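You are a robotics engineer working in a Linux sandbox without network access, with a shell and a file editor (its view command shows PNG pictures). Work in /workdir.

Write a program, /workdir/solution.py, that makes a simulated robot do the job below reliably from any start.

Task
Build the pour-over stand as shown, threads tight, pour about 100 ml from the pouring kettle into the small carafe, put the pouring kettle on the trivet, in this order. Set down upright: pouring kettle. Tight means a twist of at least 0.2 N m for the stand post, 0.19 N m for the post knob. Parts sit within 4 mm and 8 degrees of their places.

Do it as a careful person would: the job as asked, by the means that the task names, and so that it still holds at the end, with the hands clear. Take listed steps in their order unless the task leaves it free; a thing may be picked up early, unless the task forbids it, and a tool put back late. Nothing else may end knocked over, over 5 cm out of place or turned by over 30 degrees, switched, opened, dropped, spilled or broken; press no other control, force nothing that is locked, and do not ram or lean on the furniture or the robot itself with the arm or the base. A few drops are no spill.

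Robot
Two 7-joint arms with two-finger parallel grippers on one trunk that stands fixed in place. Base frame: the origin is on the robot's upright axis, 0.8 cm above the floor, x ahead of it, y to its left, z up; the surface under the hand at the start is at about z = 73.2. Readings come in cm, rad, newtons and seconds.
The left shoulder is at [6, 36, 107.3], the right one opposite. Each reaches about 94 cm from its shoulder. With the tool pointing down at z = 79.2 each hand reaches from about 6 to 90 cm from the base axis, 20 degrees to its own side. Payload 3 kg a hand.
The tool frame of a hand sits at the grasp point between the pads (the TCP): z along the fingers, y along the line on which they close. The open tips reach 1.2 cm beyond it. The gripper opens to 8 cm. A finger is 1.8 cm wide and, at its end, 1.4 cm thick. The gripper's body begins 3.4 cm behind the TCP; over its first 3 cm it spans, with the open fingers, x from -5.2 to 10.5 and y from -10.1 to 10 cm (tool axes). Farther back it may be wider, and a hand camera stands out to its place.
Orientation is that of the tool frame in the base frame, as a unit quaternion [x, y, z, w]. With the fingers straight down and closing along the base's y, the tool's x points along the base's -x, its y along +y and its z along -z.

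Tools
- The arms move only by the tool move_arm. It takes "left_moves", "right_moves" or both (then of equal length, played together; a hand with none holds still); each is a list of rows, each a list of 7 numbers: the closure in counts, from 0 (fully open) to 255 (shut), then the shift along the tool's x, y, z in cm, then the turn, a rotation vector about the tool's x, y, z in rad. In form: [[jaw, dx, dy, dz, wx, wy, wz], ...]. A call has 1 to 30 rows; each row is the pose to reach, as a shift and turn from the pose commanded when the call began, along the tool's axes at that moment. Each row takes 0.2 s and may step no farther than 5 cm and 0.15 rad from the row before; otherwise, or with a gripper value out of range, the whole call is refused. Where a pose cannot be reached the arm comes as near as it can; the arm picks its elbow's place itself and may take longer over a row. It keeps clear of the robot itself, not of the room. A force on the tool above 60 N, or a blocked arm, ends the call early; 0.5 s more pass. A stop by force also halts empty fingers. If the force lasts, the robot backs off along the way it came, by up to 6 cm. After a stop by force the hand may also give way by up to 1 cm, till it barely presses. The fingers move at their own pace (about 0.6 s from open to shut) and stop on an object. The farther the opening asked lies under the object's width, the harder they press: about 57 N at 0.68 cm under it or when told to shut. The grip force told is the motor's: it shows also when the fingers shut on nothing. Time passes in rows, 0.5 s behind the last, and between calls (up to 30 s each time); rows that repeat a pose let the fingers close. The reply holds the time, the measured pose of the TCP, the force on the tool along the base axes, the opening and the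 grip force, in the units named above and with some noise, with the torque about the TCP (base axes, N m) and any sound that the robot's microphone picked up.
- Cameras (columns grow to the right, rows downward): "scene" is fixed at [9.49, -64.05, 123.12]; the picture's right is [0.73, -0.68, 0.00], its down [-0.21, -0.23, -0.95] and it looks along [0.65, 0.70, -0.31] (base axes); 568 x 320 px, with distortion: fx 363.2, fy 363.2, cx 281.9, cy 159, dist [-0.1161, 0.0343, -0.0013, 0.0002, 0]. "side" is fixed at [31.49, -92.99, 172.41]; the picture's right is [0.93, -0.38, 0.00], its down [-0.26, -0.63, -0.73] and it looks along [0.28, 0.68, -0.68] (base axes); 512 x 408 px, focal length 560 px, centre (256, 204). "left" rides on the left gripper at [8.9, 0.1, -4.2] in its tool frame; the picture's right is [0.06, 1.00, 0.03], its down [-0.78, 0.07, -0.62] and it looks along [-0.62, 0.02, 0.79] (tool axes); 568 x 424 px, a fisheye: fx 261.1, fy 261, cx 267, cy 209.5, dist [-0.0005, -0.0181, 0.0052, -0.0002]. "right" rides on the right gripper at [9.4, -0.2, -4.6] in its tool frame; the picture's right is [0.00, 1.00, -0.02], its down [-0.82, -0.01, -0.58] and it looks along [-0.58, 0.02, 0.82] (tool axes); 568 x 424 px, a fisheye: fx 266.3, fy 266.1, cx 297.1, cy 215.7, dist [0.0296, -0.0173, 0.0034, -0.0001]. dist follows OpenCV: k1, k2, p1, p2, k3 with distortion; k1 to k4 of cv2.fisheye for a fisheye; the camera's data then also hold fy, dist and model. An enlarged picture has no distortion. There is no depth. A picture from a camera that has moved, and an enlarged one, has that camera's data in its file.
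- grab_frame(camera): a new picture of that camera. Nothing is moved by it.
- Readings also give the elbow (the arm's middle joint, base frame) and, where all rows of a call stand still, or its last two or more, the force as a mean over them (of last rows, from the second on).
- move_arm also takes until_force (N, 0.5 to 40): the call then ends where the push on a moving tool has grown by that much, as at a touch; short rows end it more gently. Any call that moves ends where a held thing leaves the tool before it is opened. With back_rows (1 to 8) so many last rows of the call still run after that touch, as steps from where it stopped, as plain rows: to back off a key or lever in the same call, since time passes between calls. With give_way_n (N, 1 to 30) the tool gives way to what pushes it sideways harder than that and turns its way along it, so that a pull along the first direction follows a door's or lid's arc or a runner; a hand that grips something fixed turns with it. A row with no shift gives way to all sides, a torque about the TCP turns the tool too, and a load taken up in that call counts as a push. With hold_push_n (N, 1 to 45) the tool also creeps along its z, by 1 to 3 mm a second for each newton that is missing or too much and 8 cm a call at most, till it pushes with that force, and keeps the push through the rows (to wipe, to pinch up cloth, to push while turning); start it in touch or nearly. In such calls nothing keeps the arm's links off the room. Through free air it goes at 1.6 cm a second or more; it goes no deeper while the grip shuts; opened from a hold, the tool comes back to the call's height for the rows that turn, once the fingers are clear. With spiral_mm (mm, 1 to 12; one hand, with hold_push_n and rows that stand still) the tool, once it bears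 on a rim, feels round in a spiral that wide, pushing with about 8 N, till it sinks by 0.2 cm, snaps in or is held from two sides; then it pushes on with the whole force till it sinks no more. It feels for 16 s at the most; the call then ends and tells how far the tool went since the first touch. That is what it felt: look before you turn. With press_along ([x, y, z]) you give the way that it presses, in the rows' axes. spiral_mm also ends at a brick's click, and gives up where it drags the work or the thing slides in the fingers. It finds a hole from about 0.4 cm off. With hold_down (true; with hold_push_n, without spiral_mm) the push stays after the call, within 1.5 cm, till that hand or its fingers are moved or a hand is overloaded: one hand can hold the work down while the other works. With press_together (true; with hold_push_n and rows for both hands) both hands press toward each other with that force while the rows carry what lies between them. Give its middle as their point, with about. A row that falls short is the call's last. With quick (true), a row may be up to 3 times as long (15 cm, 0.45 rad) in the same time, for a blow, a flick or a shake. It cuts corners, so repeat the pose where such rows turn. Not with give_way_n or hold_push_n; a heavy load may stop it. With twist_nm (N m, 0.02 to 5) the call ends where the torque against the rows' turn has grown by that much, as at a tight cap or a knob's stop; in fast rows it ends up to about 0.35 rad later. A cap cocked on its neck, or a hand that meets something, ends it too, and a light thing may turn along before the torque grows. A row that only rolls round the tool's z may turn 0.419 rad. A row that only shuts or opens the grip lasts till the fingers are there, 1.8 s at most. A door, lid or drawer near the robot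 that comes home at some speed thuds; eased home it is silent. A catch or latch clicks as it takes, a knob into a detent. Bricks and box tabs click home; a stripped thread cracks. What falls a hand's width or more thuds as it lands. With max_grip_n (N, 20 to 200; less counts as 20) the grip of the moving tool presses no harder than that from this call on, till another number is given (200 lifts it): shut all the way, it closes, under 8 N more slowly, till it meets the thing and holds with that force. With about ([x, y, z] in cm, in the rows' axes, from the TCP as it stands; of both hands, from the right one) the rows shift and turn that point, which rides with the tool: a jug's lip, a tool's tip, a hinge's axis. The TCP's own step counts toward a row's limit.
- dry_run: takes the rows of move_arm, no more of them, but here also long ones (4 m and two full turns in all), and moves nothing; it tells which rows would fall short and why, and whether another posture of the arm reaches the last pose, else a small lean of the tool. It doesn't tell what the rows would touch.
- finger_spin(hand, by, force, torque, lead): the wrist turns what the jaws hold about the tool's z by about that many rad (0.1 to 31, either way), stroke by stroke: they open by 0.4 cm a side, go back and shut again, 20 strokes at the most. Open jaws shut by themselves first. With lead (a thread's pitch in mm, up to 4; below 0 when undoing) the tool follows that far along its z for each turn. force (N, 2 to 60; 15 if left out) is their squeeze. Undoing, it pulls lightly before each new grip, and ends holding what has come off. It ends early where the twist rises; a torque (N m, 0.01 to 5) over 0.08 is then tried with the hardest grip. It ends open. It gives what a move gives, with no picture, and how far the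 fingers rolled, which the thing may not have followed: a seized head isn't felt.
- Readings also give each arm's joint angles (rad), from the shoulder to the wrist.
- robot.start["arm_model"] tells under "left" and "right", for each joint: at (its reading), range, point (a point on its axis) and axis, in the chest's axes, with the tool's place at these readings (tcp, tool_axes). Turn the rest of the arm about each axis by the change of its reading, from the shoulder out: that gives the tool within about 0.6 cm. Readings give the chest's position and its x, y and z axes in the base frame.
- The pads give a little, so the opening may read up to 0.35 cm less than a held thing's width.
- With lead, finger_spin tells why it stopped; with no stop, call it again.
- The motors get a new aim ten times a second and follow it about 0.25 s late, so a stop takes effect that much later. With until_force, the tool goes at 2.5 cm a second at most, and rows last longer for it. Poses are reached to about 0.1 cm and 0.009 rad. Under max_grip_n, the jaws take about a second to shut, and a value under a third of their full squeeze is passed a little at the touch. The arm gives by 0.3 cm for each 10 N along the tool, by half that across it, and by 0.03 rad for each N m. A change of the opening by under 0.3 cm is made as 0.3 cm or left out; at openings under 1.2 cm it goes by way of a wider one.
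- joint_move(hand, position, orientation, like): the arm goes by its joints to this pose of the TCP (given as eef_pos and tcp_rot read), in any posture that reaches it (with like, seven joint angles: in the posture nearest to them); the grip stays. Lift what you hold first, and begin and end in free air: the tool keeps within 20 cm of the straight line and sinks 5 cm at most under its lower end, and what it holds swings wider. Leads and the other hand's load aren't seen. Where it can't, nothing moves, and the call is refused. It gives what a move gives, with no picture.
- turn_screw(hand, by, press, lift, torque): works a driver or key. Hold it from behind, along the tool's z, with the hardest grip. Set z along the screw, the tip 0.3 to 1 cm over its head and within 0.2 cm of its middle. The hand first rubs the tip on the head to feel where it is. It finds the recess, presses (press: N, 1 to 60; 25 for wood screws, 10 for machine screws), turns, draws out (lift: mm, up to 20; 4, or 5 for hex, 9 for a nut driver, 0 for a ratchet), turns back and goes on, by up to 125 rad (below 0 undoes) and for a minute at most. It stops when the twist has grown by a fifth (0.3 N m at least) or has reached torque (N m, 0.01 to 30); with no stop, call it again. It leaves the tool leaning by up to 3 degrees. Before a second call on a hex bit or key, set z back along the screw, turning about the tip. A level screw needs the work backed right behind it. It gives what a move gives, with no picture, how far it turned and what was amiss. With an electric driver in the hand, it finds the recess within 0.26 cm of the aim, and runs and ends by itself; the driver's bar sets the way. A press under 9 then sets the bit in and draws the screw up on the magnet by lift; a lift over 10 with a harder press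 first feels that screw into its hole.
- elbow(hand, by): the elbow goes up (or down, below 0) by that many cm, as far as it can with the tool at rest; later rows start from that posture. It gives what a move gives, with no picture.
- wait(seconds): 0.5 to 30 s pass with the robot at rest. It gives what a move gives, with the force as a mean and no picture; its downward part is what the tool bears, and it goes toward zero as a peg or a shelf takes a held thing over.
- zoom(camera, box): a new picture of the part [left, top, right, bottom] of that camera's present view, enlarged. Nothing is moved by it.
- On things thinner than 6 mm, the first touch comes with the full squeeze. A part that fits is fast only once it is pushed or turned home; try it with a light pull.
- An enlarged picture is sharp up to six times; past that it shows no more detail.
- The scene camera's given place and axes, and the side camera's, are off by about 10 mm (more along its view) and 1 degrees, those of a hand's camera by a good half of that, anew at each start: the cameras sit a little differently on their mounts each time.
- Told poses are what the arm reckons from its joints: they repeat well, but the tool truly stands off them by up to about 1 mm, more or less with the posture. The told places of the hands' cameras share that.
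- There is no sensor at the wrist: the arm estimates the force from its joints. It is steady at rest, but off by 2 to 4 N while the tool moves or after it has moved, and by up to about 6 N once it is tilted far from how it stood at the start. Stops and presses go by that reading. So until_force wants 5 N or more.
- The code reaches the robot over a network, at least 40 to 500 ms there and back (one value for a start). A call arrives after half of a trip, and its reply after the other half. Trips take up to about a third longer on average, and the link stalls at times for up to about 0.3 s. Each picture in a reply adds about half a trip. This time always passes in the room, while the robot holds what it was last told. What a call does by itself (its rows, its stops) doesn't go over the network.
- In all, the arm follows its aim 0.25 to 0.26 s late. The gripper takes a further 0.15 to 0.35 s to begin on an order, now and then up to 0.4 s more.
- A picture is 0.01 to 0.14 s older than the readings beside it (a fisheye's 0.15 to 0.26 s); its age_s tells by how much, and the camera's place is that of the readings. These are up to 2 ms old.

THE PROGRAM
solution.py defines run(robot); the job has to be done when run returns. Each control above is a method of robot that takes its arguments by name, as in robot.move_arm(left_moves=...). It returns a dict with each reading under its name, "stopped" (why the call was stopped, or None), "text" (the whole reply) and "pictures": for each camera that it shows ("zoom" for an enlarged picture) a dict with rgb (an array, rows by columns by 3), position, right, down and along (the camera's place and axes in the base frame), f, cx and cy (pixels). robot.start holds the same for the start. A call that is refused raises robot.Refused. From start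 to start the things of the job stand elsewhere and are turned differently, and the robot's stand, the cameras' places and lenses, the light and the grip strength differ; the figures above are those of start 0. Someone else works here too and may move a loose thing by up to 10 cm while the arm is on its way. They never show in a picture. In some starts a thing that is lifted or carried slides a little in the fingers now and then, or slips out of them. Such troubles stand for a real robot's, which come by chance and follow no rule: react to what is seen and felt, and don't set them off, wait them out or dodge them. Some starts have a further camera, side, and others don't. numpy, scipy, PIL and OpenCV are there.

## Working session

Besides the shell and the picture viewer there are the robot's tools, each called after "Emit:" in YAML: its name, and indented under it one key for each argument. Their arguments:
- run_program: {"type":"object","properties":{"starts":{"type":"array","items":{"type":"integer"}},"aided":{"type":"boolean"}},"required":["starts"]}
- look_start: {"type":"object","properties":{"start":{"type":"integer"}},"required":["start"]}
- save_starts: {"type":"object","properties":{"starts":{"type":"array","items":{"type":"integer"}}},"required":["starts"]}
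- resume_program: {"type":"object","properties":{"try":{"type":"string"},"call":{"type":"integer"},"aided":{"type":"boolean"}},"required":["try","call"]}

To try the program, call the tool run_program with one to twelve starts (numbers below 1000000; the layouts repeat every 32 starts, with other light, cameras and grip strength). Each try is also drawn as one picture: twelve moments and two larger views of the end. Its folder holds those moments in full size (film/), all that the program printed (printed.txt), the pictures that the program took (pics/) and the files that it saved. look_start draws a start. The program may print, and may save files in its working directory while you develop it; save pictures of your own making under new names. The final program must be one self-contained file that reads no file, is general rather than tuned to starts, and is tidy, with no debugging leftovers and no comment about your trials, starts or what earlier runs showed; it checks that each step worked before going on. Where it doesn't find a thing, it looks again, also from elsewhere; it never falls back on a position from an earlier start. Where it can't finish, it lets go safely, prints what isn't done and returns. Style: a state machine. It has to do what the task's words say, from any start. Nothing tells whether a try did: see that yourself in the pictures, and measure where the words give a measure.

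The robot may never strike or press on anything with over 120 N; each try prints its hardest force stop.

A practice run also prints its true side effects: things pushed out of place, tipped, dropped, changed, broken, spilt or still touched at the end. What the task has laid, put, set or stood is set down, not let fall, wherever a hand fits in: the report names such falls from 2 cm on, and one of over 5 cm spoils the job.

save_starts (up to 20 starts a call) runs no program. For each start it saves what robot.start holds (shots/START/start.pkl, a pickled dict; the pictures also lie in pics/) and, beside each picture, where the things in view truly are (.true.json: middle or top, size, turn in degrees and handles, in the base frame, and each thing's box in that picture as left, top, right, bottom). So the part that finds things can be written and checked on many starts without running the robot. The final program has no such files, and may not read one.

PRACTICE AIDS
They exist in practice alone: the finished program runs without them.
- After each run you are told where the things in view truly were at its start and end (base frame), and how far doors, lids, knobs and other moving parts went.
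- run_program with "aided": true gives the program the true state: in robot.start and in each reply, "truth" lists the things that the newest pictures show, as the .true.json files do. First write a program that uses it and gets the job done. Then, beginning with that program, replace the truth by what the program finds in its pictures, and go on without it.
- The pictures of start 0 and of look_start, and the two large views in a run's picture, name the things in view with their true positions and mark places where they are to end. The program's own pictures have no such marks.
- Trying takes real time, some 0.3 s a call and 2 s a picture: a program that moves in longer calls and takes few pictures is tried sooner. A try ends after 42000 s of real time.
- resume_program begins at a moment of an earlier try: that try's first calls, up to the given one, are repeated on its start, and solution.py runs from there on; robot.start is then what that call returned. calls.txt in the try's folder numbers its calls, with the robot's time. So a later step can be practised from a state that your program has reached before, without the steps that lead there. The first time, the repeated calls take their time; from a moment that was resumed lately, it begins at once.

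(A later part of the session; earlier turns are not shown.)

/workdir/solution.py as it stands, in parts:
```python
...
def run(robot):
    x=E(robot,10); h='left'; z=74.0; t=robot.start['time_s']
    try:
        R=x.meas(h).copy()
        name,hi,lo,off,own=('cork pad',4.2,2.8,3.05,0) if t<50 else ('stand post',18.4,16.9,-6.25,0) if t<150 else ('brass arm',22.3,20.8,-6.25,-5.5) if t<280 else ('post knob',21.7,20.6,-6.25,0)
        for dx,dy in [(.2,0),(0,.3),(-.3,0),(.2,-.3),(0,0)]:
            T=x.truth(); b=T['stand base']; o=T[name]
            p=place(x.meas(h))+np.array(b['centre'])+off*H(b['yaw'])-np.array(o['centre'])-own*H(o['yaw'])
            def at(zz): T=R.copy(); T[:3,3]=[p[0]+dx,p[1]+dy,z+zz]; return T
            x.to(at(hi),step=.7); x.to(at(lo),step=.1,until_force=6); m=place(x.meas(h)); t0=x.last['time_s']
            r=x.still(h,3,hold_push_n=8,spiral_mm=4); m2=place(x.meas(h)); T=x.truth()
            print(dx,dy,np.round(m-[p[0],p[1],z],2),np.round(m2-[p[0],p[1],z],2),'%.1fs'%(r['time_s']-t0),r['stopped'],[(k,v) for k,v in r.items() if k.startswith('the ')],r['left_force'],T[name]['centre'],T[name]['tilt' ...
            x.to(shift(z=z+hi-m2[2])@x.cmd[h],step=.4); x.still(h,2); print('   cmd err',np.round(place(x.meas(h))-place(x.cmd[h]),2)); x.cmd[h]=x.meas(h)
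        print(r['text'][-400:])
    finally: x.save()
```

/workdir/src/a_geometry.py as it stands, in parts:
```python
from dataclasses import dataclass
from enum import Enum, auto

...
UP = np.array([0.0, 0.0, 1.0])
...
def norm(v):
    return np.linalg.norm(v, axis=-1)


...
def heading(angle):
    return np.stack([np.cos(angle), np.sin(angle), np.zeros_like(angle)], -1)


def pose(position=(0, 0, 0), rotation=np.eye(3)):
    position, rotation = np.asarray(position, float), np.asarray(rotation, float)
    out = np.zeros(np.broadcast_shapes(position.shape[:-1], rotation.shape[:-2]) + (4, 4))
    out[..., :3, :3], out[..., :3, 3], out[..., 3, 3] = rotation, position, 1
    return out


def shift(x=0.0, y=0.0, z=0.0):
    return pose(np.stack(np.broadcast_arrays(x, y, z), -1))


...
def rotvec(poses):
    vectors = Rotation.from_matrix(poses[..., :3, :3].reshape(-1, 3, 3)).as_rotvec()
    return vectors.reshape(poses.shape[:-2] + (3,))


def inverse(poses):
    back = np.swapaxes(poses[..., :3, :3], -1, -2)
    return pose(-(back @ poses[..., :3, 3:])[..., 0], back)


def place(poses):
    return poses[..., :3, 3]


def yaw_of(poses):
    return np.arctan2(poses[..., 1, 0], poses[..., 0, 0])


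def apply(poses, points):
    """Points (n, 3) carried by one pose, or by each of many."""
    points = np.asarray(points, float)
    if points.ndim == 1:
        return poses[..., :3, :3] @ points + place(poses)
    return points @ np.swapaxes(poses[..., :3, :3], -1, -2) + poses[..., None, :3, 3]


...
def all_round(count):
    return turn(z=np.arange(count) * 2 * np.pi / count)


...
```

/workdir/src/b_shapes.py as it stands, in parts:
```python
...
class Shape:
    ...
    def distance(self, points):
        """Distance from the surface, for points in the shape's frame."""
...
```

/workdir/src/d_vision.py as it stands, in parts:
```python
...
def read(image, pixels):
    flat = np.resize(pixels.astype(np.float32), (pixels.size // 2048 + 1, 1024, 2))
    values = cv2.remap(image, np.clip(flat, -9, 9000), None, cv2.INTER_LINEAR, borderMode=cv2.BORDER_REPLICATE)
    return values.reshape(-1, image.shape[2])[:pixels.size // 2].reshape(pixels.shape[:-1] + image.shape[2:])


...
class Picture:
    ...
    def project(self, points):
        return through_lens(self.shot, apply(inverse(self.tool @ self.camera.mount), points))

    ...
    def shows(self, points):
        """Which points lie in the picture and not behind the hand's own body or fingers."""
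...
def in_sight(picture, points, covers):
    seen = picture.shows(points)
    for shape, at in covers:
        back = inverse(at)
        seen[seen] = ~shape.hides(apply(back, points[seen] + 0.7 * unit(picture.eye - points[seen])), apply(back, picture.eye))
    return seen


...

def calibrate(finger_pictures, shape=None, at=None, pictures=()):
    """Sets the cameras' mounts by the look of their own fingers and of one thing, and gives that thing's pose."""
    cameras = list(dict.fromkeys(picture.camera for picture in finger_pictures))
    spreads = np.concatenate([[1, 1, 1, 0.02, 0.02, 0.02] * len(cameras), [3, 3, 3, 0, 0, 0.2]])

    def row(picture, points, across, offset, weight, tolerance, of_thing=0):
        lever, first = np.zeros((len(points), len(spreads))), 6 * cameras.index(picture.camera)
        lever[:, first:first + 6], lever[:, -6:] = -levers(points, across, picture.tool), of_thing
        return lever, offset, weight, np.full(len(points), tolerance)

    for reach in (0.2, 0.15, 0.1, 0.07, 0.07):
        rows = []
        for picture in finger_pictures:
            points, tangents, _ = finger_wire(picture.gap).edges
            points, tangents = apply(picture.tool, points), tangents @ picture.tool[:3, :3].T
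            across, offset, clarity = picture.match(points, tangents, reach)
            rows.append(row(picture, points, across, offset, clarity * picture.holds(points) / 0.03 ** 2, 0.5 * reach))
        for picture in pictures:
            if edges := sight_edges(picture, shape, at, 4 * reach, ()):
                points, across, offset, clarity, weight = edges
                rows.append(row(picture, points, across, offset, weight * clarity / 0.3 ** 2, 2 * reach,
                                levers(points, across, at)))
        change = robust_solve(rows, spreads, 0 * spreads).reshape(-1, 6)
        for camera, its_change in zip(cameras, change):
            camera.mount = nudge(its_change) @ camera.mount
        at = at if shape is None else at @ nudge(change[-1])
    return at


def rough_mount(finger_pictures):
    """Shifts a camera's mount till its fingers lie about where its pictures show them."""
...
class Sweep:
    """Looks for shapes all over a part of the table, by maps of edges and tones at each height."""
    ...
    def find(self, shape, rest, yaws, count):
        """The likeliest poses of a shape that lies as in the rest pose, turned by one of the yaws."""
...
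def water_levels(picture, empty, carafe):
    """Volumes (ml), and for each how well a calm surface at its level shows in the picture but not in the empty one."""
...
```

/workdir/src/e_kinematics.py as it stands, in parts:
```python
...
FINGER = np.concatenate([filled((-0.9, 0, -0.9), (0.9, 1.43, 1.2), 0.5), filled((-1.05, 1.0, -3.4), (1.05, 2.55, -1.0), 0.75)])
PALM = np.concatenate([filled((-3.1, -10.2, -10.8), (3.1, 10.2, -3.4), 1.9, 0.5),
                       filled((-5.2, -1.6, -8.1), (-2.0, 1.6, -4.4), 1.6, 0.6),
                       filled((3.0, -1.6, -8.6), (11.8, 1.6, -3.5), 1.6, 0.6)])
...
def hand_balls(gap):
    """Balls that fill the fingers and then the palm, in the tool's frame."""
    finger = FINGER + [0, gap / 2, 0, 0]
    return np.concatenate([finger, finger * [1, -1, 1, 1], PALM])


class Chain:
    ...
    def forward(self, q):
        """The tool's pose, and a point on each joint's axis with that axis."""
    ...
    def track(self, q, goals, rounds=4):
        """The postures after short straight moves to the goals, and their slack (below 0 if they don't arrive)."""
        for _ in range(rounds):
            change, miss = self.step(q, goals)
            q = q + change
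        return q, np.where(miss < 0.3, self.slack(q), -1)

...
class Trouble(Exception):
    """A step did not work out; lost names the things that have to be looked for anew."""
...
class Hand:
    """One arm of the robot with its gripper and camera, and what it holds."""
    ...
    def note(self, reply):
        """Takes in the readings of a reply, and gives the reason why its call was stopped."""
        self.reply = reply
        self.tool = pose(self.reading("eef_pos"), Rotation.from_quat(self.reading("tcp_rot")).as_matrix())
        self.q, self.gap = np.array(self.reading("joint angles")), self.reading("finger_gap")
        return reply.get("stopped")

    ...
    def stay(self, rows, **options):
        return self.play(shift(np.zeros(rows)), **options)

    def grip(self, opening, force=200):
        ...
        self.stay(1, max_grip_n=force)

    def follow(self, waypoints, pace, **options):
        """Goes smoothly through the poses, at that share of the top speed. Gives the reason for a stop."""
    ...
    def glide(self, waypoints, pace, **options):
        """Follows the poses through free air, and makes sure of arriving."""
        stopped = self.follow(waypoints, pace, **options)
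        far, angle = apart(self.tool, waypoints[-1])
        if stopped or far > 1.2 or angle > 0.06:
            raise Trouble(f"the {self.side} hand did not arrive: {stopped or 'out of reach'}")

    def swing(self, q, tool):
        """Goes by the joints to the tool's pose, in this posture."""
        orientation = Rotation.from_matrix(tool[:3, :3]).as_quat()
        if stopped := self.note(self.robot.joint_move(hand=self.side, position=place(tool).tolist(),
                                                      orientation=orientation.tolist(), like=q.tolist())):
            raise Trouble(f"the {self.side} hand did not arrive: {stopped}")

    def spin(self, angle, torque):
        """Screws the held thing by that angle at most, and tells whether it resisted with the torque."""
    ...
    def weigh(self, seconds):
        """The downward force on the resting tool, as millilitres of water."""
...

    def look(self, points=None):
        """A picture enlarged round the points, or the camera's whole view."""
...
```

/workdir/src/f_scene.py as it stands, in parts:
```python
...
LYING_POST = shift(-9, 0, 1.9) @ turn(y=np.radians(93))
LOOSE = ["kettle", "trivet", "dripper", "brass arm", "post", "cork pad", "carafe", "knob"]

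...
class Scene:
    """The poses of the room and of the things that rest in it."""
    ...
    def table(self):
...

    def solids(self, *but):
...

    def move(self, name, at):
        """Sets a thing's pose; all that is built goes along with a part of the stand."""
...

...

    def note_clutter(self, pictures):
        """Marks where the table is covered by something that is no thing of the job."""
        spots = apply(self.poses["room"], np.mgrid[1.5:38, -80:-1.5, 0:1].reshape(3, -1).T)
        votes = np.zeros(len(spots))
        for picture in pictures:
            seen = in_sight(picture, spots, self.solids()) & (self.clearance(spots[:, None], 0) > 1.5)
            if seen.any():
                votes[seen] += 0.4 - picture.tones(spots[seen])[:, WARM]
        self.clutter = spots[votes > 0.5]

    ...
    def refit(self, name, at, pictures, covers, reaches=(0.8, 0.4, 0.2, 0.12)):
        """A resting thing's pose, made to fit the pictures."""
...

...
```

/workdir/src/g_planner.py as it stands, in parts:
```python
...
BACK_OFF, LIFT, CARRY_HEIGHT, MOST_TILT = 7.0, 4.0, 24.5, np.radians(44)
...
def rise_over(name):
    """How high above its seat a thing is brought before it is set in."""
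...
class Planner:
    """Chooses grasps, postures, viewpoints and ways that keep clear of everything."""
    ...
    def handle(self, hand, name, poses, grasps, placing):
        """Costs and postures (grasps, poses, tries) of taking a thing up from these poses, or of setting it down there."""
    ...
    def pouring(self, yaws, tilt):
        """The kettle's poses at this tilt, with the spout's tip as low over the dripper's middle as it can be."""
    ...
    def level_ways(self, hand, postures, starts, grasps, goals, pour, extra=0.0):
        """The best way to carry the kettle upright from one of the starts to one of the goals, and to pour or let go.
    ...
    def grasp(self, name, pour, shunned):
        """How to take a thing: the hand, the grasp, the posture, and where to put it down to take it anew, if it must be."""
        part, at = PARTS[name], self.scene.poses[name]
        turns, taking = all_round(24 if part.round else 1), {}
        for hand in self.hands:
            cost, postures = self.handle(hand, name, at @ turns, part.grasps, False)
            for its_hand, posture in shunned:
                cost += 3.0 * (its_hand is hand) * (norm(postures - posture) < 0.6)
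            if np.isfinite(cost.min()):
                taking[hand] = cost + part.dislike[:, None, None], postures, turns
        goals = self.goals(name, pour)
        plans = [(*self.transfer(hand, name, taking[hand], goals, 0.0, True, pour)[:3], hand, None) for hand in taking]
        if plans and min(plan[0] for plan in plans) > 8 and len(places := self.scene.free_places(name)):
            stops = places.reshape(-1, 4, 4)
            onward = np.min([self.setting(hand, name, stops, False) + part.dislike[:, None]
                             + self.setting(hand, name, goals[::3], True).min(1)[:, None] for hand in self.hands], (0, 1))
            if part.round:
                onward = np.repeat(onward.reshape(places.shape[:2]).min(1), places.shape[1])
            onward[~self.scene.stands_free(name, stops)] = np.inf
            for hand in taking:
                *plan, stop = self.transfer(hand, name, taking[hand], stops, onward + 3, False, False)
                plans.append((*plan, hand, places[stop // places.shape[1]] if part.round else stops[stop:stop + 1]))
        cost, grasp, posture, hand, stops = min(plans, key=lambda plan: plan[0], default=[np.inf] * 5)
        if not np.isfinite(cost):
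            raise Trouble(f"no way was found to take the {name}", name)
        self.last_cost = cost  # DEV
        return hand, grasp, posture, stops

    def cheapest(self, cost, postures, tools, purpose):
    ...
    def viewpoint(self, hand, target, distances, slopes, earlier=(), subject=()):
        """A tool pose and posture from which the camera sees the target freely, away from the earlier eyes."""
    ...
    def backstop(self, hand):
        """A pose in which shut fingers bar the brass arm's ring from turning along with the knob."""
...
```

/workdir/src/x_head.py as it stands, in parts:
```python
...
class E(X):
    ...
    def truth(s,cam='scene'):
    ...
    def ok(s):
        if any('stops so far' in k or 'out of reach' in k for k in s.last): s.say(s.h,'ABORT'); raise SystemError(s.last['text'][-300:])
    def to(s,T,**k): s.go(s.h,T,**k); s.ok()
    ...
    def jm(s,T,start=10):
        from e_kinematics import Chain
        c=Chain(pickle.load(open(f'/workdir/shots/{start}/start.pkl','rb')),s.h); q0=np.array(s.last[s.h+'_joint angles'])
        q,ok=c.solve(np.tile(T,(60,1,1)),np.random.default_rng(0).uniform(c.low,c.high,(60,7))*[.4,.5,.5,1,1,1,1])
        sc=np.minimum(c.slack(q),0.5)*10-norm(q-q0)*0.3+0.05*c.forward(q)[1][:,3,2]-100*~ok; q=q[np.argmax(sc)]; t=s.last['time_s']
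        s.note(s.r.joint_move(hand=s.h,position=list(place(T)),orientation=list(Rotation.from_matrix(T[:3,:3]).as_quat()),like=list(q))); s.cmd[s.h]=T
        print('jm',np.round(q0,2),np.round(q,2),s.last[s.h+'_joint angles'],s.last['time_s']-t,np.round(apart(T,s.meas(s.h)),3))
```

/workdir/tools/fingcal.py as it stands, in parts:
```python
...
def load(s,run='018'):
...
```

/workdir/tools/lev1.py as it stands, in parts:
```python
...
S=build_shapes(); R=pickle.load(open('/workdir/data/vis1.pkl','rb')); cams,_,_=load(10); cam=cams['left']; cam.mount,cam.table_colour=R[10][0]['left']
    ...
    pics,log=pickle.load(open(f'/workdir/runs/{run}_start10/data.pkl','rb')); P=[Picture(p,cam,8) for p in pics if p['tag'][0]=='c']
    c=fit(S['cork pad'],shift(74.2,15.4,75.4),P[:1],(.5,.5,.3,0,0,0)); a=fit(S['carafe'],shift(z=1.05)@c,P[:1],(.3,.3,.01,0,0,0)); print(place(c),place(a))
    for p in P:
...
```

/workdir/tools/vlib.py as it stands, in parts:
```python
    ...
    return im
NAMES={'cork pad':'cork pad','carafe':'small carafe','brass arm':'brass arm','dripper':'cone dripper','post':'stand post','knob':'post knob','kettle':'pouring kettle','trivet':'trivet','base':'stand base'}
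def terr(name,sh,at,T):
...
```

View /workdir/tmp/a.png

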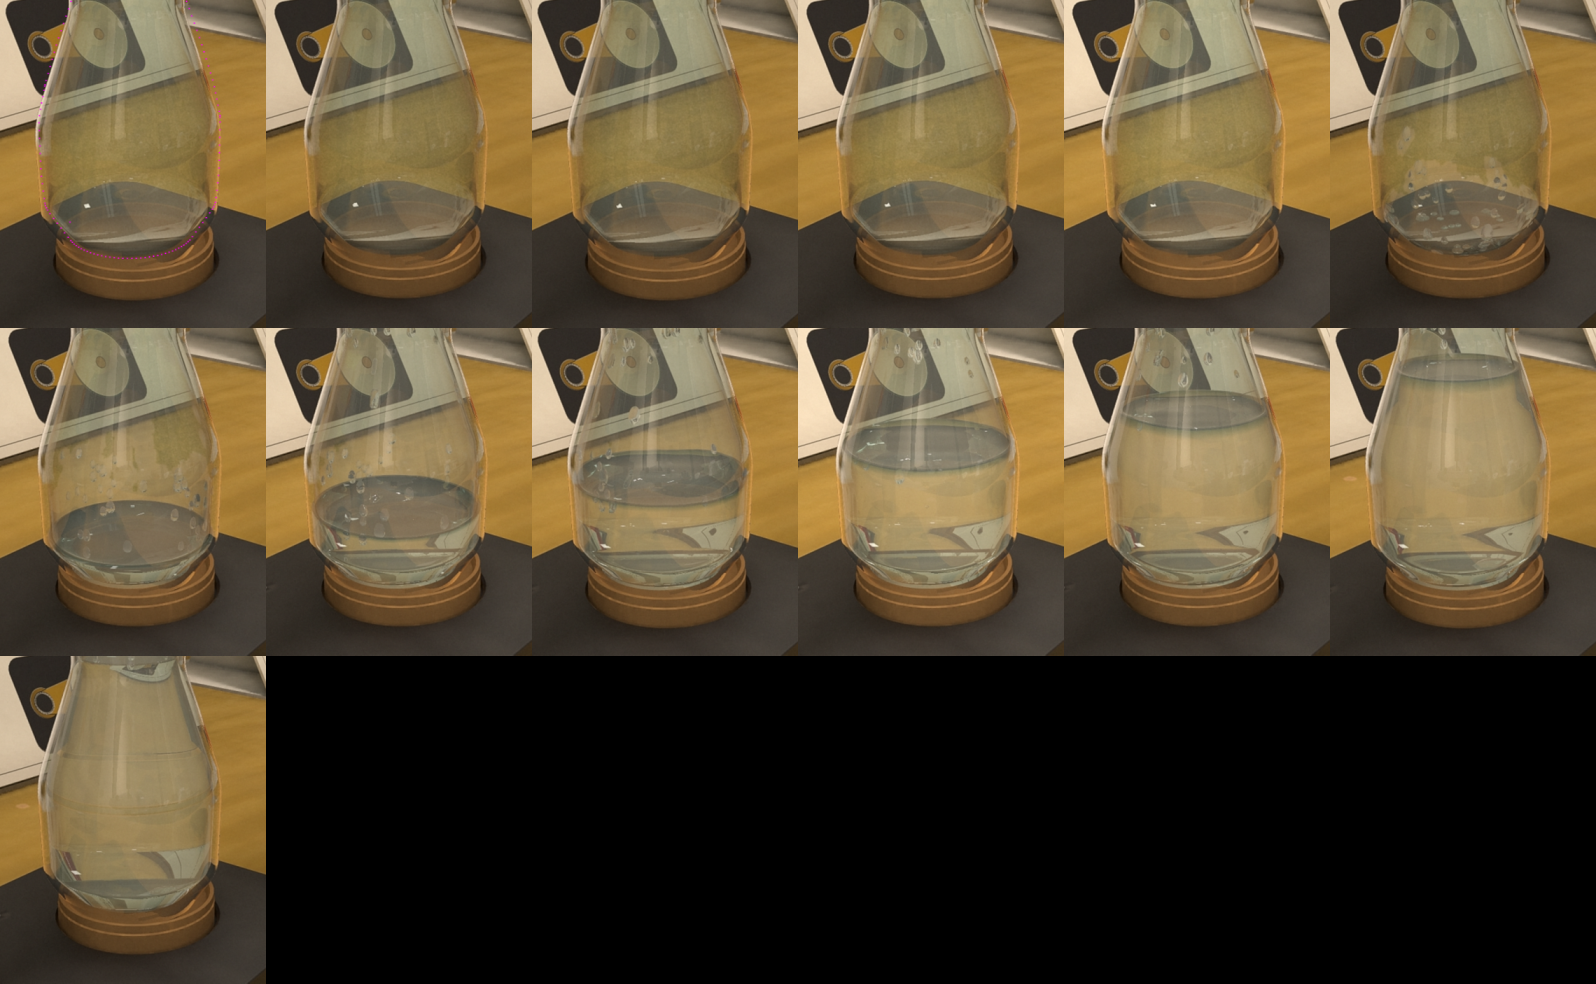

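```bash
cd /workdir
cat > src/h_job.py <<'EOF'
from g_planner import *


# ---------------------------------------------------------------- the job

WANTED_ML, ML_PER_RAD = 100.0, 670.0
ROUGH_TABLE = 73.8
SNUG_NM, TIGHT_NM = 0.25, 0.45
MOST_TROUBLES = 7
STEPS = {"cork pad": "lay the cork pad in the base", "carafe": "stand the carafe on the pad",
         "post": "screw the post onto the base", "brass arm": "put the brass arm on the post",
         "knob": "screw the knob onto the post", "dripper": "set the dripper in the ring",
         "water": "pour 100 ml into the carafe", "kettle": "put the kettle on the trivet"}


class State(Enum):
    CALIBRATE, SURVEY, SEARCH, PLAN, PICK, CARRY, SEAT, SCREW, POUR, RELEASE, CHECK, RECOVER, LET_GO, PARK, END = (
        auto() for _ in range(15))


State = Enum("State", "CALIBRATE SURVEY SEARCH PLAN PICK CARRY SEAT SCREW POUR RELEASE CHECK RECOVER LET_GO PARK END")


class Job:
    """The state machine. Each state has a method of its name, which does its work and gives the next state."""

    def __init__(self, robot):
        self.robot, self.scene = robot, Scene()
        self.hands = [Hand(robot, "left"), Hand(robot, "right")]
        self.planner = Planner(self.scene, self.hands)
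        self.state, self.todo, self.lost, self.shunned, self.troubles = State.CALIBRATE, list(STEPS), [], [], 0
        self.hand, self.grasp, self.posture, self.stops, self.goal = self.hands[0], None, None, None, None
        self.finger_pictures, self.poured = [], 0.0

    def run(self):
        while self.state is not State.END:
            self.state = self.advance()
        for step in self.todo:
            print("Not done:", STEPS[step])

    def advance(self):
        try:
            return getattr(self, self.state.name.lower())()
        except (Trouble, self.robot.Refused) as trouble:
            print(f"Trouble in {self.state.name}: {trouble}")
            self.troubles += 1
            self.lost += [name for name in getattr(trouble, "lost", ()) if name not in self.lost]
            if self.state in (State.LET_GO, State.PARK):
                return State(self.state.value + 1)
            return State.RECOVER if self.troubles <= MOST_TROUBLES else State.LET_GO

    @property
    def name(self):
        """The thing that the present step handles."""
        return "kettle" if self.todo[0] == "water" else self.todo[0]

    @property
    def part(self):
        return PARTS[self.name]

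    @property
    def helper(self):
        return self.planner.other(self.hand)

    # ------------------------------------------------------------ states

    def calibrate(self):
        """Finds how the cameras sit on the hands, and the base, the table and the leaflet from above."""
        self.finger_pictures, pictures = [], []
        for hand in self.hands:
            if self.troubles:
                hand.glide([pose(6 * heading(2.4 * self.troubles)) @ hand.tool], 0.5)
            own = []
            for opening, sides in ((2, [0]), (8, [-5.3, 5.3])):
                hand.grip(opening)
                hand.stay(2)
                own += [hand.look(apply(hand.tool, [(1, y - 3.5, -3.6), (1, y + 3.5, -3.6), (1, y, 2.2)])) for y in sides]
            rough_mount(own)
            calibrate(own)
            self.finger_pictures += own
            pictures.append(hand.look())
        middle = np.r_[np.mean([place(hand.tool)[:2] for hand in self.hands], 0) + [10, 0], ROUGH_TABLE]
        self.scene.find_room(pictures, middle)
        return State.SURVEY

    def survey(self):
        """Looks at both sides of the base from two places each, and finds every thing of the job."""
        scene, pictures = self.scene, []
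        for hand in self.hands:
            left = scene.poses["room"][:3, 1]
            target, eyes = place(scene.poses["base"]) + left * 14 * hand.outward, []
            self.make_way(hand)
            for _ in range(2):
                self.travel(hand, *self.planner.viewpoint(hand, target, [48], [58, 72], eyes, scene.poses))
                pictures += [hand.look(apply(pose(target) @ all_round(8), [30, 0, 3])), hand.look(self.outline("base"))]
                eyes.append(pictures[-1].eye)
        scene.poses["base"] = calibrate(self.finger_pictures, scene.shapes["base"], scene.poses["base"], pictures[1::2])
        scene.refit_room(pictures[::2])
        self.lost = scene.search(LOOSE, pictures[::2], place(scene.poses["base"]), 44)
        scene.note_clutter(pictures[::2])
        return State.SEARCH

    def search(self):
        """Looks for lost things from more and more places."""
        scene, pictures = self.scene, []
        if not self.lost:
            return State.PLAN
        free = [hand for hand in self.hands if not hand.held]
        for turn_ in range(6):
            target = place(scene.poses["base"]) + scene.poses["room"][:3, 1] * (-18 if self.lost[0] in LOOSE[:2] else 18)
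            if self.lost[0] in scene.poses and turn_ < 4:
                target = apply(scene.poses[self.lost[0]], scene.shapes[self.lost[0]].middle)
            hand = min(free, key=lambda hand: norm(hand.chain.points[0] - target))
            self.make_way(hand)
            hand.grip(8)
            eyes = [picture.eye for picture in pictures]
            self.travel(hand, *self.planner.viewpoint(hand, target, [40, 52], [45, 60, 75], eyes, scene.poses))
            pictures.append(hand.look(apply(pose(target) @ all_round(8), [22 + 3 * turn_, 0, 0])))
            if turn_:
                self.lost = scene.search(self.lost, pictures[-3:], target, 20 + 5 * turn_)
            if not self.lost:
                return State.PLAN
        raise Trouble(f"not found: {', '.join(self.lost)}")

    def plan(self):
        if not self.todo:
            return State.PARK
        if self.name in self.scene.built:
            return State.CHECK
        if self.hand.held:
            return State.CARRY
        self.hand, self.grasp, self.posture, self.stops = self.planner.grasp(self.name, self.todo[0] == "water", self.shunned)
        return State.PICK

    def pick(self):
        hand, name, part, scene = self.hand, self.name, self.part, self.scene
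        self.make_way(hand)
        hand.grip(part.opening)
        self.travel(hand, scene.poses[name] @ self.grasp @ shift(z=-BACK_OFF), self.posture)
        self.check_surroundings(hand)
        self.measure([name], hand.look(self.outline(name)))
        tool, hand.way_out = scene.poses[name] @ self.grasp, hand.tool
        if hand.follow([tool @ shift(z=1.5 - BACK_OFF), tool], 0.12, until_force=8):
            raise Trouble(f"the hand met something on its way to the {name}", name)
        hand.grip(0, part.grip)
        if abs(hand.gap - part.width) > 0.35:
            raise Trouble(f"the fingers missed the {name}", name)
        astray = place(inverse(hand.tool) @ tool)
        hand.held, hand.hold = name, shift(y=-astray[1]) @ inverse(hand.tool) @ scene.poses.pop(name)
        hand.way_out = shift(z=LIFT) @ hand.tool
        self.withdraw(hand)
        return State.CARRY

    def carry(self):
        hand, name, pour = self.hand, self.name, self.todo[0] == "water" and self.stops is None
        self.measure_hold(hand.look(self.outline(name)))
        self.make_way(hand)
        goals = self.planner.goals(name, pour) if self.stops is None else self.stops
        grasp = inverse(hand.hold)
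        if name == "kettle":
            cost, _, goal, way = self.planner.level_ways(hand, hand.q[None], (hand.tool @ hand.hold)[None], grasp[None], goals, pour)
            if not np.isfinite(cost):
                raise Trouble("no way was found to carry the kettle")
            hand.glide(way, 0.4)
            self.goal = goals[goal]
        else:
            cost, postures = self.planner.handle(hand, name, goals, grasp[None], self.stops is None)
            self.goal, posture = self.planner.cheapest(cost[0], postures[0], goals, f"set the {name} down")
            self.travel(hand, shift(z=rise_over(name) if self.stops is None else LIFT) @ self.goal @ grasp, posture)
        return State.POUR if pour else State.SEAT

    def seat(self):
        """Aims the held thing at its place by sight, lowers it till it bears, and feels for the hole if it stays high."""
        hand, name, part, scene = self.hand, self.name, self.part, self.scene
        self.check_surroundings(hand)
        hand.way_out, parents = hand.tool, list(dict.fromkeys(["base"] * (name != "kettle") + [part.parent]))
        on_parent = inverse(scene.poses[part.parent]) @ self.goal
        for attempt in range(5):
            picture = hand.look(self.outline(name, *parents * (self.stops is None)))
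            self.measure_hold(picture)
            if self.stops is None and attempt == 0:
                self.measure(parents, picture)
                self.goal = scene.poses[part.parent] @ on_parent
            aim = pose(heading(2.4 * self.troubles) * 0.13 * np.sqrt(self.troubles) * (name == "post")) @ self.goal
            if attempt and norm(place(hand.tool @ hand.hold)[:2] - place(aim)[:2]) < 0.05 + 0.2 * (name == "kettle"):
                break
            hand.glide([shift(z=part.entry + 1.0 - 0.15 * attempt) @ aim @ inverse(hand.hold)], 0.1)
        hand.follow([shift(z=self.goal[2, 3] - 0.7 - (hand.tool @ hand.hold)[2, 3]) @ hand.tool], 0.035, until_force=6)
        self.check_grip()
        high = (hand.tool @ hand.hold)[2, 3] - self.goal[2, 3]
        dev("seat", high=high)  # DEV
        if self.stops is None and name not in ("kettle", "carafe") and (high > 0.45 * part.entry or name == "knob"):
            found = hand.stay(3, hold_push_n=8, spiral_mm=4, press_along=(-hand.tool[2, :3]).tolist())
            self.check_grip()
            high = (hand.tool @ hand.hold)[2, 3] - self.goal[2, 3] - 0.15 * ("sank" in (found or ""))
            dev("spiral", high=high, found=found)  # DEV
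        if not -0.6 < high < (0.55 * part.entry + 0.05 if self.stops is None else 0.6):
            raise Trouble(f"the {name} did not come to rest in its place")
        scene.poses[name] = self.goal
        return State.SCREW if part.thread and self.stops is None else State.RELEASE

    def screw(self):
        """Screws the post or the knob tight; for the knob, the other hand keeps the brass arm over the carafe."""
        hand, name = self.hand, self.name
        hand.held, hand.way_out, top = None, hand.tool @ shift(z=-BACK_OFF), hand.tool[2, 3]
        if name == "knob":
            tool, posture = self.planner.backstop(self.helper)
            self.helper.grip(0, 20)
            self.travel(self.helper, tool @ shift(z=-BACK_OFF), posture)
            self.helper.way_out = self.helper.tool
            self.helper.glide([tool], 0.12)
        for _ in range(6):
            if hand.spin(25, SNUG_NM) and (hand.spin(0.25, TIGHT_NM) or hand.spin(0.25, TIGHT_NM)):
                break
        else:
            raise Trouble(f"the {name} does not get tight", name)
        dev("screw", sank=top - hand.tool[2, 3])  # DEV
        self.scene.poses[name] = self.scene.seat(name)
        self.withdraw(self.helper)
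        return State.RELEASE

    def release(self):
        hand = self.hand
        hand.grip(self.part.opening)
        hand.held, hand.way_out = None, hand.tool @ shift(z=-BACK_OFF)
        if self.stops is None and self.name != "kettle":
            self.scene.poses[self.name] = self.scene.seat(self.name)
            self.scene.built.append(self.name)
        self.withdraw(hand)
        return State.CHECK if self.stops is None else State.PLAN

    def check(self):
        """Sees that the thing sits in its place."""
        scene, name = self.scene, self.name
        picture = self.hand.look(self.outline(name, self.part.parent))
        self.measure(["trivet" if name == "kettle" else "base"], picture)
        at = fit(scene.shapes[name], scene.poses[name], [picture], (1, 1, 0.05, 0.03, 0.03, 0.2 * (not self.part.round)), self.covers(name))
        off = norm(place(at) - place(scene.seat(name)))
        dev("check", off=place(at) - place(scene.seat(name)), rot=np.degrees(rotvec(inverse(scene.poses[name]) @ at)), like=scene.likeness(name, at, [picture], self.covers(name)))  # DEV
        return self.step_done()

    def pour(self):
        """Tips the kettle bit by bit over the dripper while the other hand's camera watches the level in the carafe."""
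        hand, scene = self.hand, self.scene
        target = place(scene.poses["carafe"]) + 4 * UP
        self.helper.grip(8)
        self.travel(self.helper, *self.planner.viewpoint(self.helper, target, [27, 36], [17, 25], (), ["base", "cork pad", "carafe"]))
        self.measure(["base", "cork pad"], self.helper.look(self.outline("base", "carafe")))
        view, carafe = self.outline("cork pad", "carafe"), scene.poses["carafe"]
        empty = self.helper.look(view)
        yaw, tilt, step, hand.way_out = yaw_of(self.goal), 0.0, np.radians(8), hand.tool
        while self.poured < WANTED_ML - 4:
            tilt += step
            if tilt > MOST_TILT + 0.1:
                raise Trouble("the kettle gives too little water")
            self.measure_hold(hand.look(self.outline("kettle")))
            hand.glide([self.planner.pouring(yaw, tilt) @ inverse(hand.hold)], 0.15)
            weights = [hand.weigh(1.0), hand.weigh(1.5)]
            while len(weights) < 9 and (abs(weights[-2] - weights[-1]) > 3 or (self.poured and len(weights) < 4)):
                weights.append(hand.weigh(1.5))
            volumes, merit = water_levels(self.helper.look(view), empty, carafe)
            merit *= (volumes > max(self.poured - 5, 10)) & (volumes < self.poured + 90)
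            if merit.max() > 0.3:
                self.poured = volumes[merit.argmax()]
            dev("pour", tilt=np.degrees(tilt), ml=volumes[merit.argmax()], merit=merit.max(), w=np.diff(weights))  # DEV
            step = np.clip(0.9 * (WANTED_ML - self.poured) / ML_PER_RAD, 0.008, 0.052)
        hand.glide([self.planner.pouring(yaw, back) @ inverse(hand.hold) for back in np.linspace(tilt, 0, 8)[1:]], 0.3)
        hand.way_out = None
        return self.step_done()

    def recover(self):
        """Gets both hands into free air, and notes a thing that has left the fingers."""
        if "room" not in self.scene.poses:
            return State.CALIBRATE
        hand = self.hand
        if hand.held and abs(hand.gap - self.part.width) > 0.35:
            self.scene.poses[hand.held] = pose(np.r_[apply(hand.tool @ hand.hold, self.scene.shapes[hand.held].middle)[:2], self.scene.table])
            self.lost, hand.held = list(dict.fromkeys([hand.held, *self.lost])), None
        if not hand.held:
            hand.grip(self.part.opening)
            if not self.lost and self.posture is not None:
                self.shunned.append((hand, self.posture))
        for each in (self.helper, hand):
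            self.withdraw(each)
        return State.SEARCH if len(self.scene.poses) > 3 else State.SURVEY

    def let_go(self):
        """Gives up: puts a held thing down on the table."""
        return State.PARK

    def park(self):
        for hand in (self.hand, self.helper):
            self.make_way(hand)
        return State.END

    # ------------------------------------------------------------ what the states share

    def step_done(self):
        self.todo.pop(0)
        self.troubles, self.shunned, self.stops = 0, [], None
        return State.PLAN

    def travel(self, hand, tool, posture):
        """Takes the hand through free air to the pose, in about this posture."""
        goal = hand.chain.track(posture[None], tool[None], 6)[0][0]
        route = self.planner.route(hand, goal)
        for a, b in zip(route, route[1:]):
            stops = np.linspace(a, b, int(abs(b - a)[:6].max() / 1.2) + 2)[1:]
            for q, at in zip(stops, hand.chain.forward(stops)[0]):
                hand.swing(q, at)
        hand.stay(1)

    def withdraw(self, hand):
        if hand.way_out is not None:
            way_out, hand.way_out = hand.way_out, None
            hand.glide([way_out], 0.2)

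    def make_way(self, hand):
        """Parks the other arm at its side, unless it holds something."""
        other = self.planner.other(hand)
        posture = np.array([0.55 * other.outward * other.chain.axes[0, 2], -0.55, 0, 2.15, 0, 1.55, np.clip(other.q[6], -2, 0.5)])
        if not other.held and abs(other.q - posture).max() > 0.25:
            self.travel(other, other.chain.forward(posture[None])[0][0], posture)

    def pose_of(self, name):
        return self.hand.tool @ self.hand.hold if name == self.hand.held else self.scene.poses[name]

    def outline(self, *names):
        """Points round these things, for a picture to take in."""
        points = np.concatenate([apply(self.pose_of(name), self.scene.shapes[name].hull) for name in names])
        return (points + 1.2 * np.r_[np.eye(3), -np.eye(3)][:, None]).reshape(-1, 3)

    def covers(self, name):
        """What may hide a thing."""
        held = self.hand.held
        return self.scene.solids(name) + ([(self.scene.shapes[held], self.pose_of(held))] if held not in (None, name) else [])

    def measure(self, names, picture):
        """Sets the poses of resting things by a picture from close by."""
        for name in names:
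            at = self.scene.refit(name, self.scene.poses[name], [picture], self.covers(name))
            likeness = self.scene.likeness(name, at, [picture], self.covers(name))
            dev("measure", name=name, at=at, by=place(at) - place(self.scene.poses[name]), like=likeness)  # DEV
            if likeness is not None and likeness < 0.8:
                raise Trouble(f"the {name} is not where it was", "base" if name in self.scene.built else name)
            self.scene.move(name, at)

    def check_surroundings(self, hand):
        """Makes sure that the loose things in view still stand where they were seen."""
        scene, picture = self.scene, hand.look()
        for name in LOOSE:
            if name in scene.poses and name not in scene.built:
                seen = in_sight(picture, apply(scene.poses[name], scene.shapes[name].hull), self.covers(name))
                if seen.mean() > 0.7:
                    at = scene.refit(name, scene.poses[name], [picture], self.covers(name), (0.5, 0.25))
                    dev("around", name=name, like=scene.likeness(name, at, [picture], self.covers(name)))  # DEV

    def check_grip(self):
        if abs(self.hand.gap - self.part.width) > 0.35:
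            raise Trouble(f"the {self.name} has left the fingers")

    def measure_hold(self, picture):
        """Sees how the held thing sits in the fingers now."""
        hand, shape = self.hand, self.scene.shapes[self.name]
        self.check_grip()
        freedom = (0.3, 0.03, 0.3, 0.02, 0.1, 0.05)
        at = fit(shape, picture.tool @ hand.hold, [picture], freedom, (), picture.tool, (0.6, 0.3, 0.15, 0.08))
        change = inverse(picture.tool) @ at @ inverse(hand.hold)  # DEV
        dev("hold", name=self.name, at=at, by=place(change), rot=np.degrees(rotvec(change)), like=self.scene.likeness(self.name, at, [picture], ()))  # DEV
        hand.hold = inverse(picture.tool) @ at


def run(robot):
    Job(robot).run()
EOF
python - <<'EOF'
import re
p='/workdir/src/h_job.py'; s=open(p).read()
s=re.sub(r'class State\(Enum\):.*?range\(15\)\)\n\n\n','',s,flags=re.S); open(p,'w').write(s)
p='/workdir/src/a_geometry.py'; s=open(p).read(); open(p,'w').write(s.replace('Enum, auto','Enum'))
p='/workdir/src/f_scene.py'; s=open(p).read()
s+='''
    def find_room(self, pictures, middle):
        """Finds the base near a point at about the table's height, and then the table's corner and the leaflet."""
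        spots = middle + np.mgrid[-12:16, -25:15, 0:1].reshape(3, -1).T
        for picture in pictures:
            colours = read(picture.colours(1), picture.project(spots[picture.shows(spots)]))
            picture.camera.table_colour = np.median(colours[colours[:, 2] > np.median(colours[:, 2])], 0)
        found = {}
        for name, span, yaws in (("base", 48, np.arange(48) * np.pi / 24), ("room", 70, np.arange(-0.5, 0.5, 0.035)),
                                 ("leaflet", 70, np.arange(-0.6, 0.6, 0.035))):
            shape, sweep = self.shapes[name], Sweep(pictures, middle - span, middle + span, middle[2], 0.8, 1.1)
            poses = [fit(shape, at, pictures, (3, 3, name == "base", 0, 0, 0.15), reaches=(1.8, 0.9, 0.5, 0.3))
                     for at in sweep.find(shape, np.eye(4), yaws, 4)]
            merit = [self.likeness(name, at, pictures, ()) or 0 for at in poses]
            dev("room", name=name, merit=merit)  # DEV
            if max(merit) < 0.9:
                raise Trouble(f"the {name} was not found")
            found[name] = poses[np.argmax(merit)]
            middle = place(found["base"])
        self.poses = found

    def refit_room(self, pictures):
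        for name in ("room", "leaflet"):
            self.poses[name][2, 3] = self.poses["base"][2, 3]
            self.poses[name] = fit(self.shapes[name], self.poses[name], pictures, (1, 1, 0, 0, 0, 0.03), reaches=(1, 0.5))
'''
open(p,'w').write(s)
EOF
cat > src/z_dev.py <<'EOF'
# dev only: recorder, log and resume
import pickle, time, sys, os, traceback
np.set_printoptions(suppress=True, precision=2, linewidth=200)
TN = {'cork pad':'cork pad','carafe':'small carafe','brass arm':'brass arm','dripper':'cone dripper','post':'stand post','knob':'post knob','kettle':'pouring kettle','trivet':'trivet','base':'stand base'}
class D: log = None; rec = None; job = None; truth = {}; calls = 0; pic = -1; t = 0
def truth_error(name, at):
    t = D.truth.get(TN.get(name))
    return None if t is None else apply(at, D.job.scene.shapes[name].middle) - t['centre']
def dev(tag, **k):
    if D.log is None: return
    pickle.dump(('dev', tag, dict(k), D.pic), D.rec)
    if 'at' in k: k['err'] = truth_error(k['name'], k.pop('at'))
    print('   ', tag, 'p%d' % D.pic, *[f'{n}={np.round(v, 2) if isinstance(v, (float, np.ndarray, list)) else v}'.replace('name=', '') for n, v in k.items() if v is not None], file=D.log, flush=True)
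class Recorder:
    def __init__(s, robot): s.robot, s.start, s.Refused = robot, robot.start, robot.Refused
    def __getattr__(s, name):
        def call(**k):
            try: r = getattr(s.robot, name)(**k)
            except s.Refused as e: print('    REFUSED', name, e, file=D.log, flush=True); raise
            D.calls += 1; t0 = D.t; D.t = r.get('time_s', D.t); q = {a: b for a, b in r.items() if a != 'pictures'}
            for c, p in (r.get('pictures') or {}).items():
                D.pic += 1; D.truth = {t['name']: t for t in r.get('truth') or [] if 'centre' in t}
                h = D.job.hands[k['camera'] == 'right']; j = D.job
                pickle.dump(('pic', dict(p, rgb=cv2.imencode('.png', p['rgb'])[1]), dict(side=h.side, gap=h.gap, told=h.camera.told, mount=h.camera.mount, colour=h.camera.table_colour, state=j.state.name, step=j.todo[:1], poses=dict(j.scene.poses), built=list(j.scene.built), held=j.hand.held, hold=j.hand.hold, tool=j.hand.tool, truth=D.truth), D.pic), D.rec)
            pickle.dump(('call', name, k, q), D.rec); D.rec.flush()
            odd = {a: b for a, b in q.items() if 'out of reach' in a or 'stops so far' in a or 'sound' in a or 'heard' in a or a == 'fingers rolled'}
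            if name == 'joint_move':
                e = abs(np.array(r[k['hand'] + '_joint angles']) - k['like']).max()
                if e > 0.15: odd['posture off'] = round(e, 2)
            if odd or (r.get('stopped') and 'as much as was asked' not in r['stopped']): print('    !', name, k.get('by', ''), (r.get('stopped') or '')[:130], odd, file=D.log, flush=True)
            return r
        return call
def snapshot(job):
    return dict(job={k: v for k, v in vars(job).items() if k not in ('robot', 'scene', 'hands', 'planner', 'finger_pictures', 'hand', 'shunned', 'state')}, state=job.state.name, hand=job.hands.index(job.hand),
                scene={k: v for k, v in vars(job.scene).items() if k != 'shapes'}, hands=[({k: v for k, v in vars(h).items() if k not in ('robot', 'chain', 'camera', 'reply')}, h.camera.mount, h.camera.table_colour) for h in job.hands])
def restore(job, s):
    vars(job).update(s['job']); vars(job.scene).update(s['scene']); job.state = State[s['state']]; job.hand = job.hands[s['hand']]
    for h, (v, m, c) in zip(job.hands, s['hands']): vars(h).update(v); h.camera.mount, h.camera.table_colour = m, c
def records(run):
    with open(f'/workdir/runs/{run}/rec.pkl', 'rb') as f:
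        while True:
            try: yield pickle.load(f)
            except Exception: return
def run(robot):
    D.log, D.rec = open('log.txt', 'w'), open('rec.pkl', 'wb'); rb = Recorder(robot); snap = None; D.t = robot.start['time_s']
    if D.t > 0:
        for r in records(OPT['resume']):
            if r[0] == 'start': rb.start = r[1]
            if r[0] == 'snap' and r[1] <= D.t + 0.05 and (snap is None or r[1] > snap[1]): snap = r
    pickle.dump(('start', rb.start), D.rec)
    job = D.job = Job(rb)
    if snap: restore(job, snap[2]); D.calls = snap[3]; [h.note(robot.start) for h in job.hands]
    advance = job.advance
    def traced():
        if OPT.get('until') in (job.state.name, *job.todo[:1]): return State.END
        pickle.dump(('snap', D.t, snapshot(job), D.calls), D.rec)
        print(job.state.name, job.todo[:1], job.hand.side, 'via' * (job.stops is not None), 'call', D.calls, 't', D.t, 'cpu %.0f' % time.process_time(), 'cost %.1f' % getattr(job.planner, 'last_cost', 0), file=D.log, flush=True)
        n = job.troubles; s = advance()
        return s
    job.advance = traced
    class Tee:
        def write(s, t): out.write(t); D.log.write(t)
        def flush(s): out.flush(); D.log.flush()
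    out, sys.stdout = sys.stdout, Tee()
    try: job.run(); print('poured %.0f' % job.poured, 'cpu %.0f' % time.process_time())
    except Exception: print(traceback.format_exc()[-900:])
    finally: sys.stdout = out; D.log.close(); D.rec.close()
EOF
cat > tools/build.py <<'EOF'
"""build.py [dev] [key=value ...] [out=FILE]"""
import sys,re,glob
dev='dev' in sys.argv; opt=dict(a.split('=') for a in sys.argv[1:] if '=' in a)
parts=[re.sub(r'^from [a-h]_\w+ import \*\n','',open(f).read(),flags=re.M).strip('\n') for f in sorted(glob.glob('/workdir/src/[a-h]_*.py'))]
s='\n\n\n'.join(parts)+'\n'
if dev: s='import os; os.environ["OPENBLAS_NUM_THREADS"]="1"\n'+s+f'\nOPT={opt}\n'+open('/workdir/src/z_dev.py').read()
else: s=re.sub(r'^.*# DEV\n','',s,flags=re.M)
open(opt.get('out','/workdir/solution.py'),'w').write(s)
if dev: open('/workdir/tools/sol.py','w').write(s)
compile(s,'solution.py','exec'); print(len(s.splitlines()),'lines')
EOF
python tools/build.py dev
cat > tools/plan1.py <<'EOF'
# offline planner test on the shown layouts (true poses)
import sys,json,glob; sys.path.insert(0,'/workdir/tools')
from sol import *
class Fake:
    Refused=KeyError
    def __init__(s,st): s.start=st
def setup(s):
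    st=pickle.load(open(f'/workdir/shots/{s}/start.pkl','rb')); job=Job(Fake(st)); sc=job.scene
    f=f'/workdir/data/scene{s}.pkl'
    if os.path.exists(f): sc.poses=pickle.load(open(f,'rb'))
    return job
if __name__=='__main__':
    job=setup(0); S=job.scene.shapes; print(len(FINGER),len(PALM))
    for n,p in PARTS.items():
        b=hand_balls(p.opening); d=S[n].distance(apply(p.grasps,b[:,:3]))-b[:,3]; z=(apply(p.grasps,b[:,:3])[...,2]-b[:,3]).min(1)
        print(n,'\n finger',d[:,:-len(PALM)].min(1),'\n palm',d[:,-len(PALM):].min(1)+.5,'\n z',z)
EOF
python tools/plan1.py
```

```text
1703 lines
22 58
cork pad 
 finger [0.9 0.9 0.9 0.9 0.9 0.9] 
 palm [3.85 3.46 2.81 3.85 3.46 2.81] 
 z [ 0.65  0.67 -0.9   0.65  0.67  0.68]
carafe 
 finger [1.47 1.41 1.47 1.41 1.29 1.4  1.47 1.29 1.4  1.47] 
 palm [1.02 0.52 1.02 0.52 0.57 0.64 0.8  0.57 0.64 0.8 ] 
 z [ 8.6   8.51  8.6   8.51  7.32  3.31 -0.2   8.9   8.79  6.31]
post 
 finger [1. 1. 1. 1. 1. 1. 1. 1. 1. 1. 1. 1. 1.] 
 palm [ 0.4   1.06  1.45  1.95  0.45  1.45  1.95  0.85  1.9  -0.8   1.9   0.8  -1.7 ] 
 z [13.7   3.74  1.38 -0.4   9.91  7.99  6.2  -1.12 -4.4   5.24  2.2  -4.16  2.2 ]
brass arm 
 finger [0.85 0.85 0.85 0.85 0.85 0.85 0.85 0.85 0.85 0.85 0.42 0.42 0.67 0.42 0.67 0.42 0.42 0.67 0.42 0.67 0.37 0.37 0.64 0.37 0.71 0.37 0.37 0.64 0.37 0.71] 
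 palm [ 3.75  3.36  3.55  2.19  3.38  3.75  1.04  3.55 -0.95  3.38  3.75  3.36  3.39  2.19  2.9   3.75  1.92  3.39  0.85  2.9   3.75  3.36  3.39  2.19  2.9   3.75  1.92  3.39  0.85  2.9 ] 
 z [ 1.15  1.17  1.17  1.19 -0.39  1.15  1.17  1.17 -0.39  1.19  1.15  1.17  1.17  1.19 -0.39  1.15  1.17  1.17 -0.39  1.19  1.15  1.17  1.17  1.19 -0.39  1.15  1.17  1.17 -0.39  1.19]
knob 
 finger [0.81 0.81 0.81 0.81 0.81 0.81] 
 palm [3.   2.81 2.7  3.   2.81 2.7 ] 
 z [ 0.3   0.32 -1.23  0.3   0.32  0.34]
dripper 
 finger [0.86 0.9  0.94 0.9  0.9  0.86 0.9  0.94 0.9  0.9 ] 
 palm [2.2  1.64 1.64 0.96 0.96 2.2  1.64 1.64 0.96 0.96] 
 z [3.71 3.67 3.67 2.62 1.48 3.71 3.67 3.67 1.48 2.62]
kettle 
 finger [ 1.1   1.1   1.1   1.1   1.1   1.1   1.1   1.1   1.1   1.1  -0.55 -0.3  -0.55 -0.3   1.06  1.06  1.06  1.06  0.97  1.06  0.97  1.06 -0.55 -0.3  -0.55 -0.3 ] 
 palm [ 1.73  1.71  1.73  1.71  2.11  1.42  0.9   2.11  1.42 -1.1  -1.3  -1.3  -1.3  -1.3   1.05  2.12  1.05  2.12  1.05  2.01  1.05  2.01 -1.3  -1.3  -1.3  -1.3 ] 
 z [-0.24 -3.54  5.24  2.97  4.48  6.14  6.14  6.05  6.14  6.14  5.51  2.63  5.51  5.44  5.73  4.01  5.73  5.63  5.73  4.01  5.73  5.63  5.51  2.63  5.51  5.44]
```

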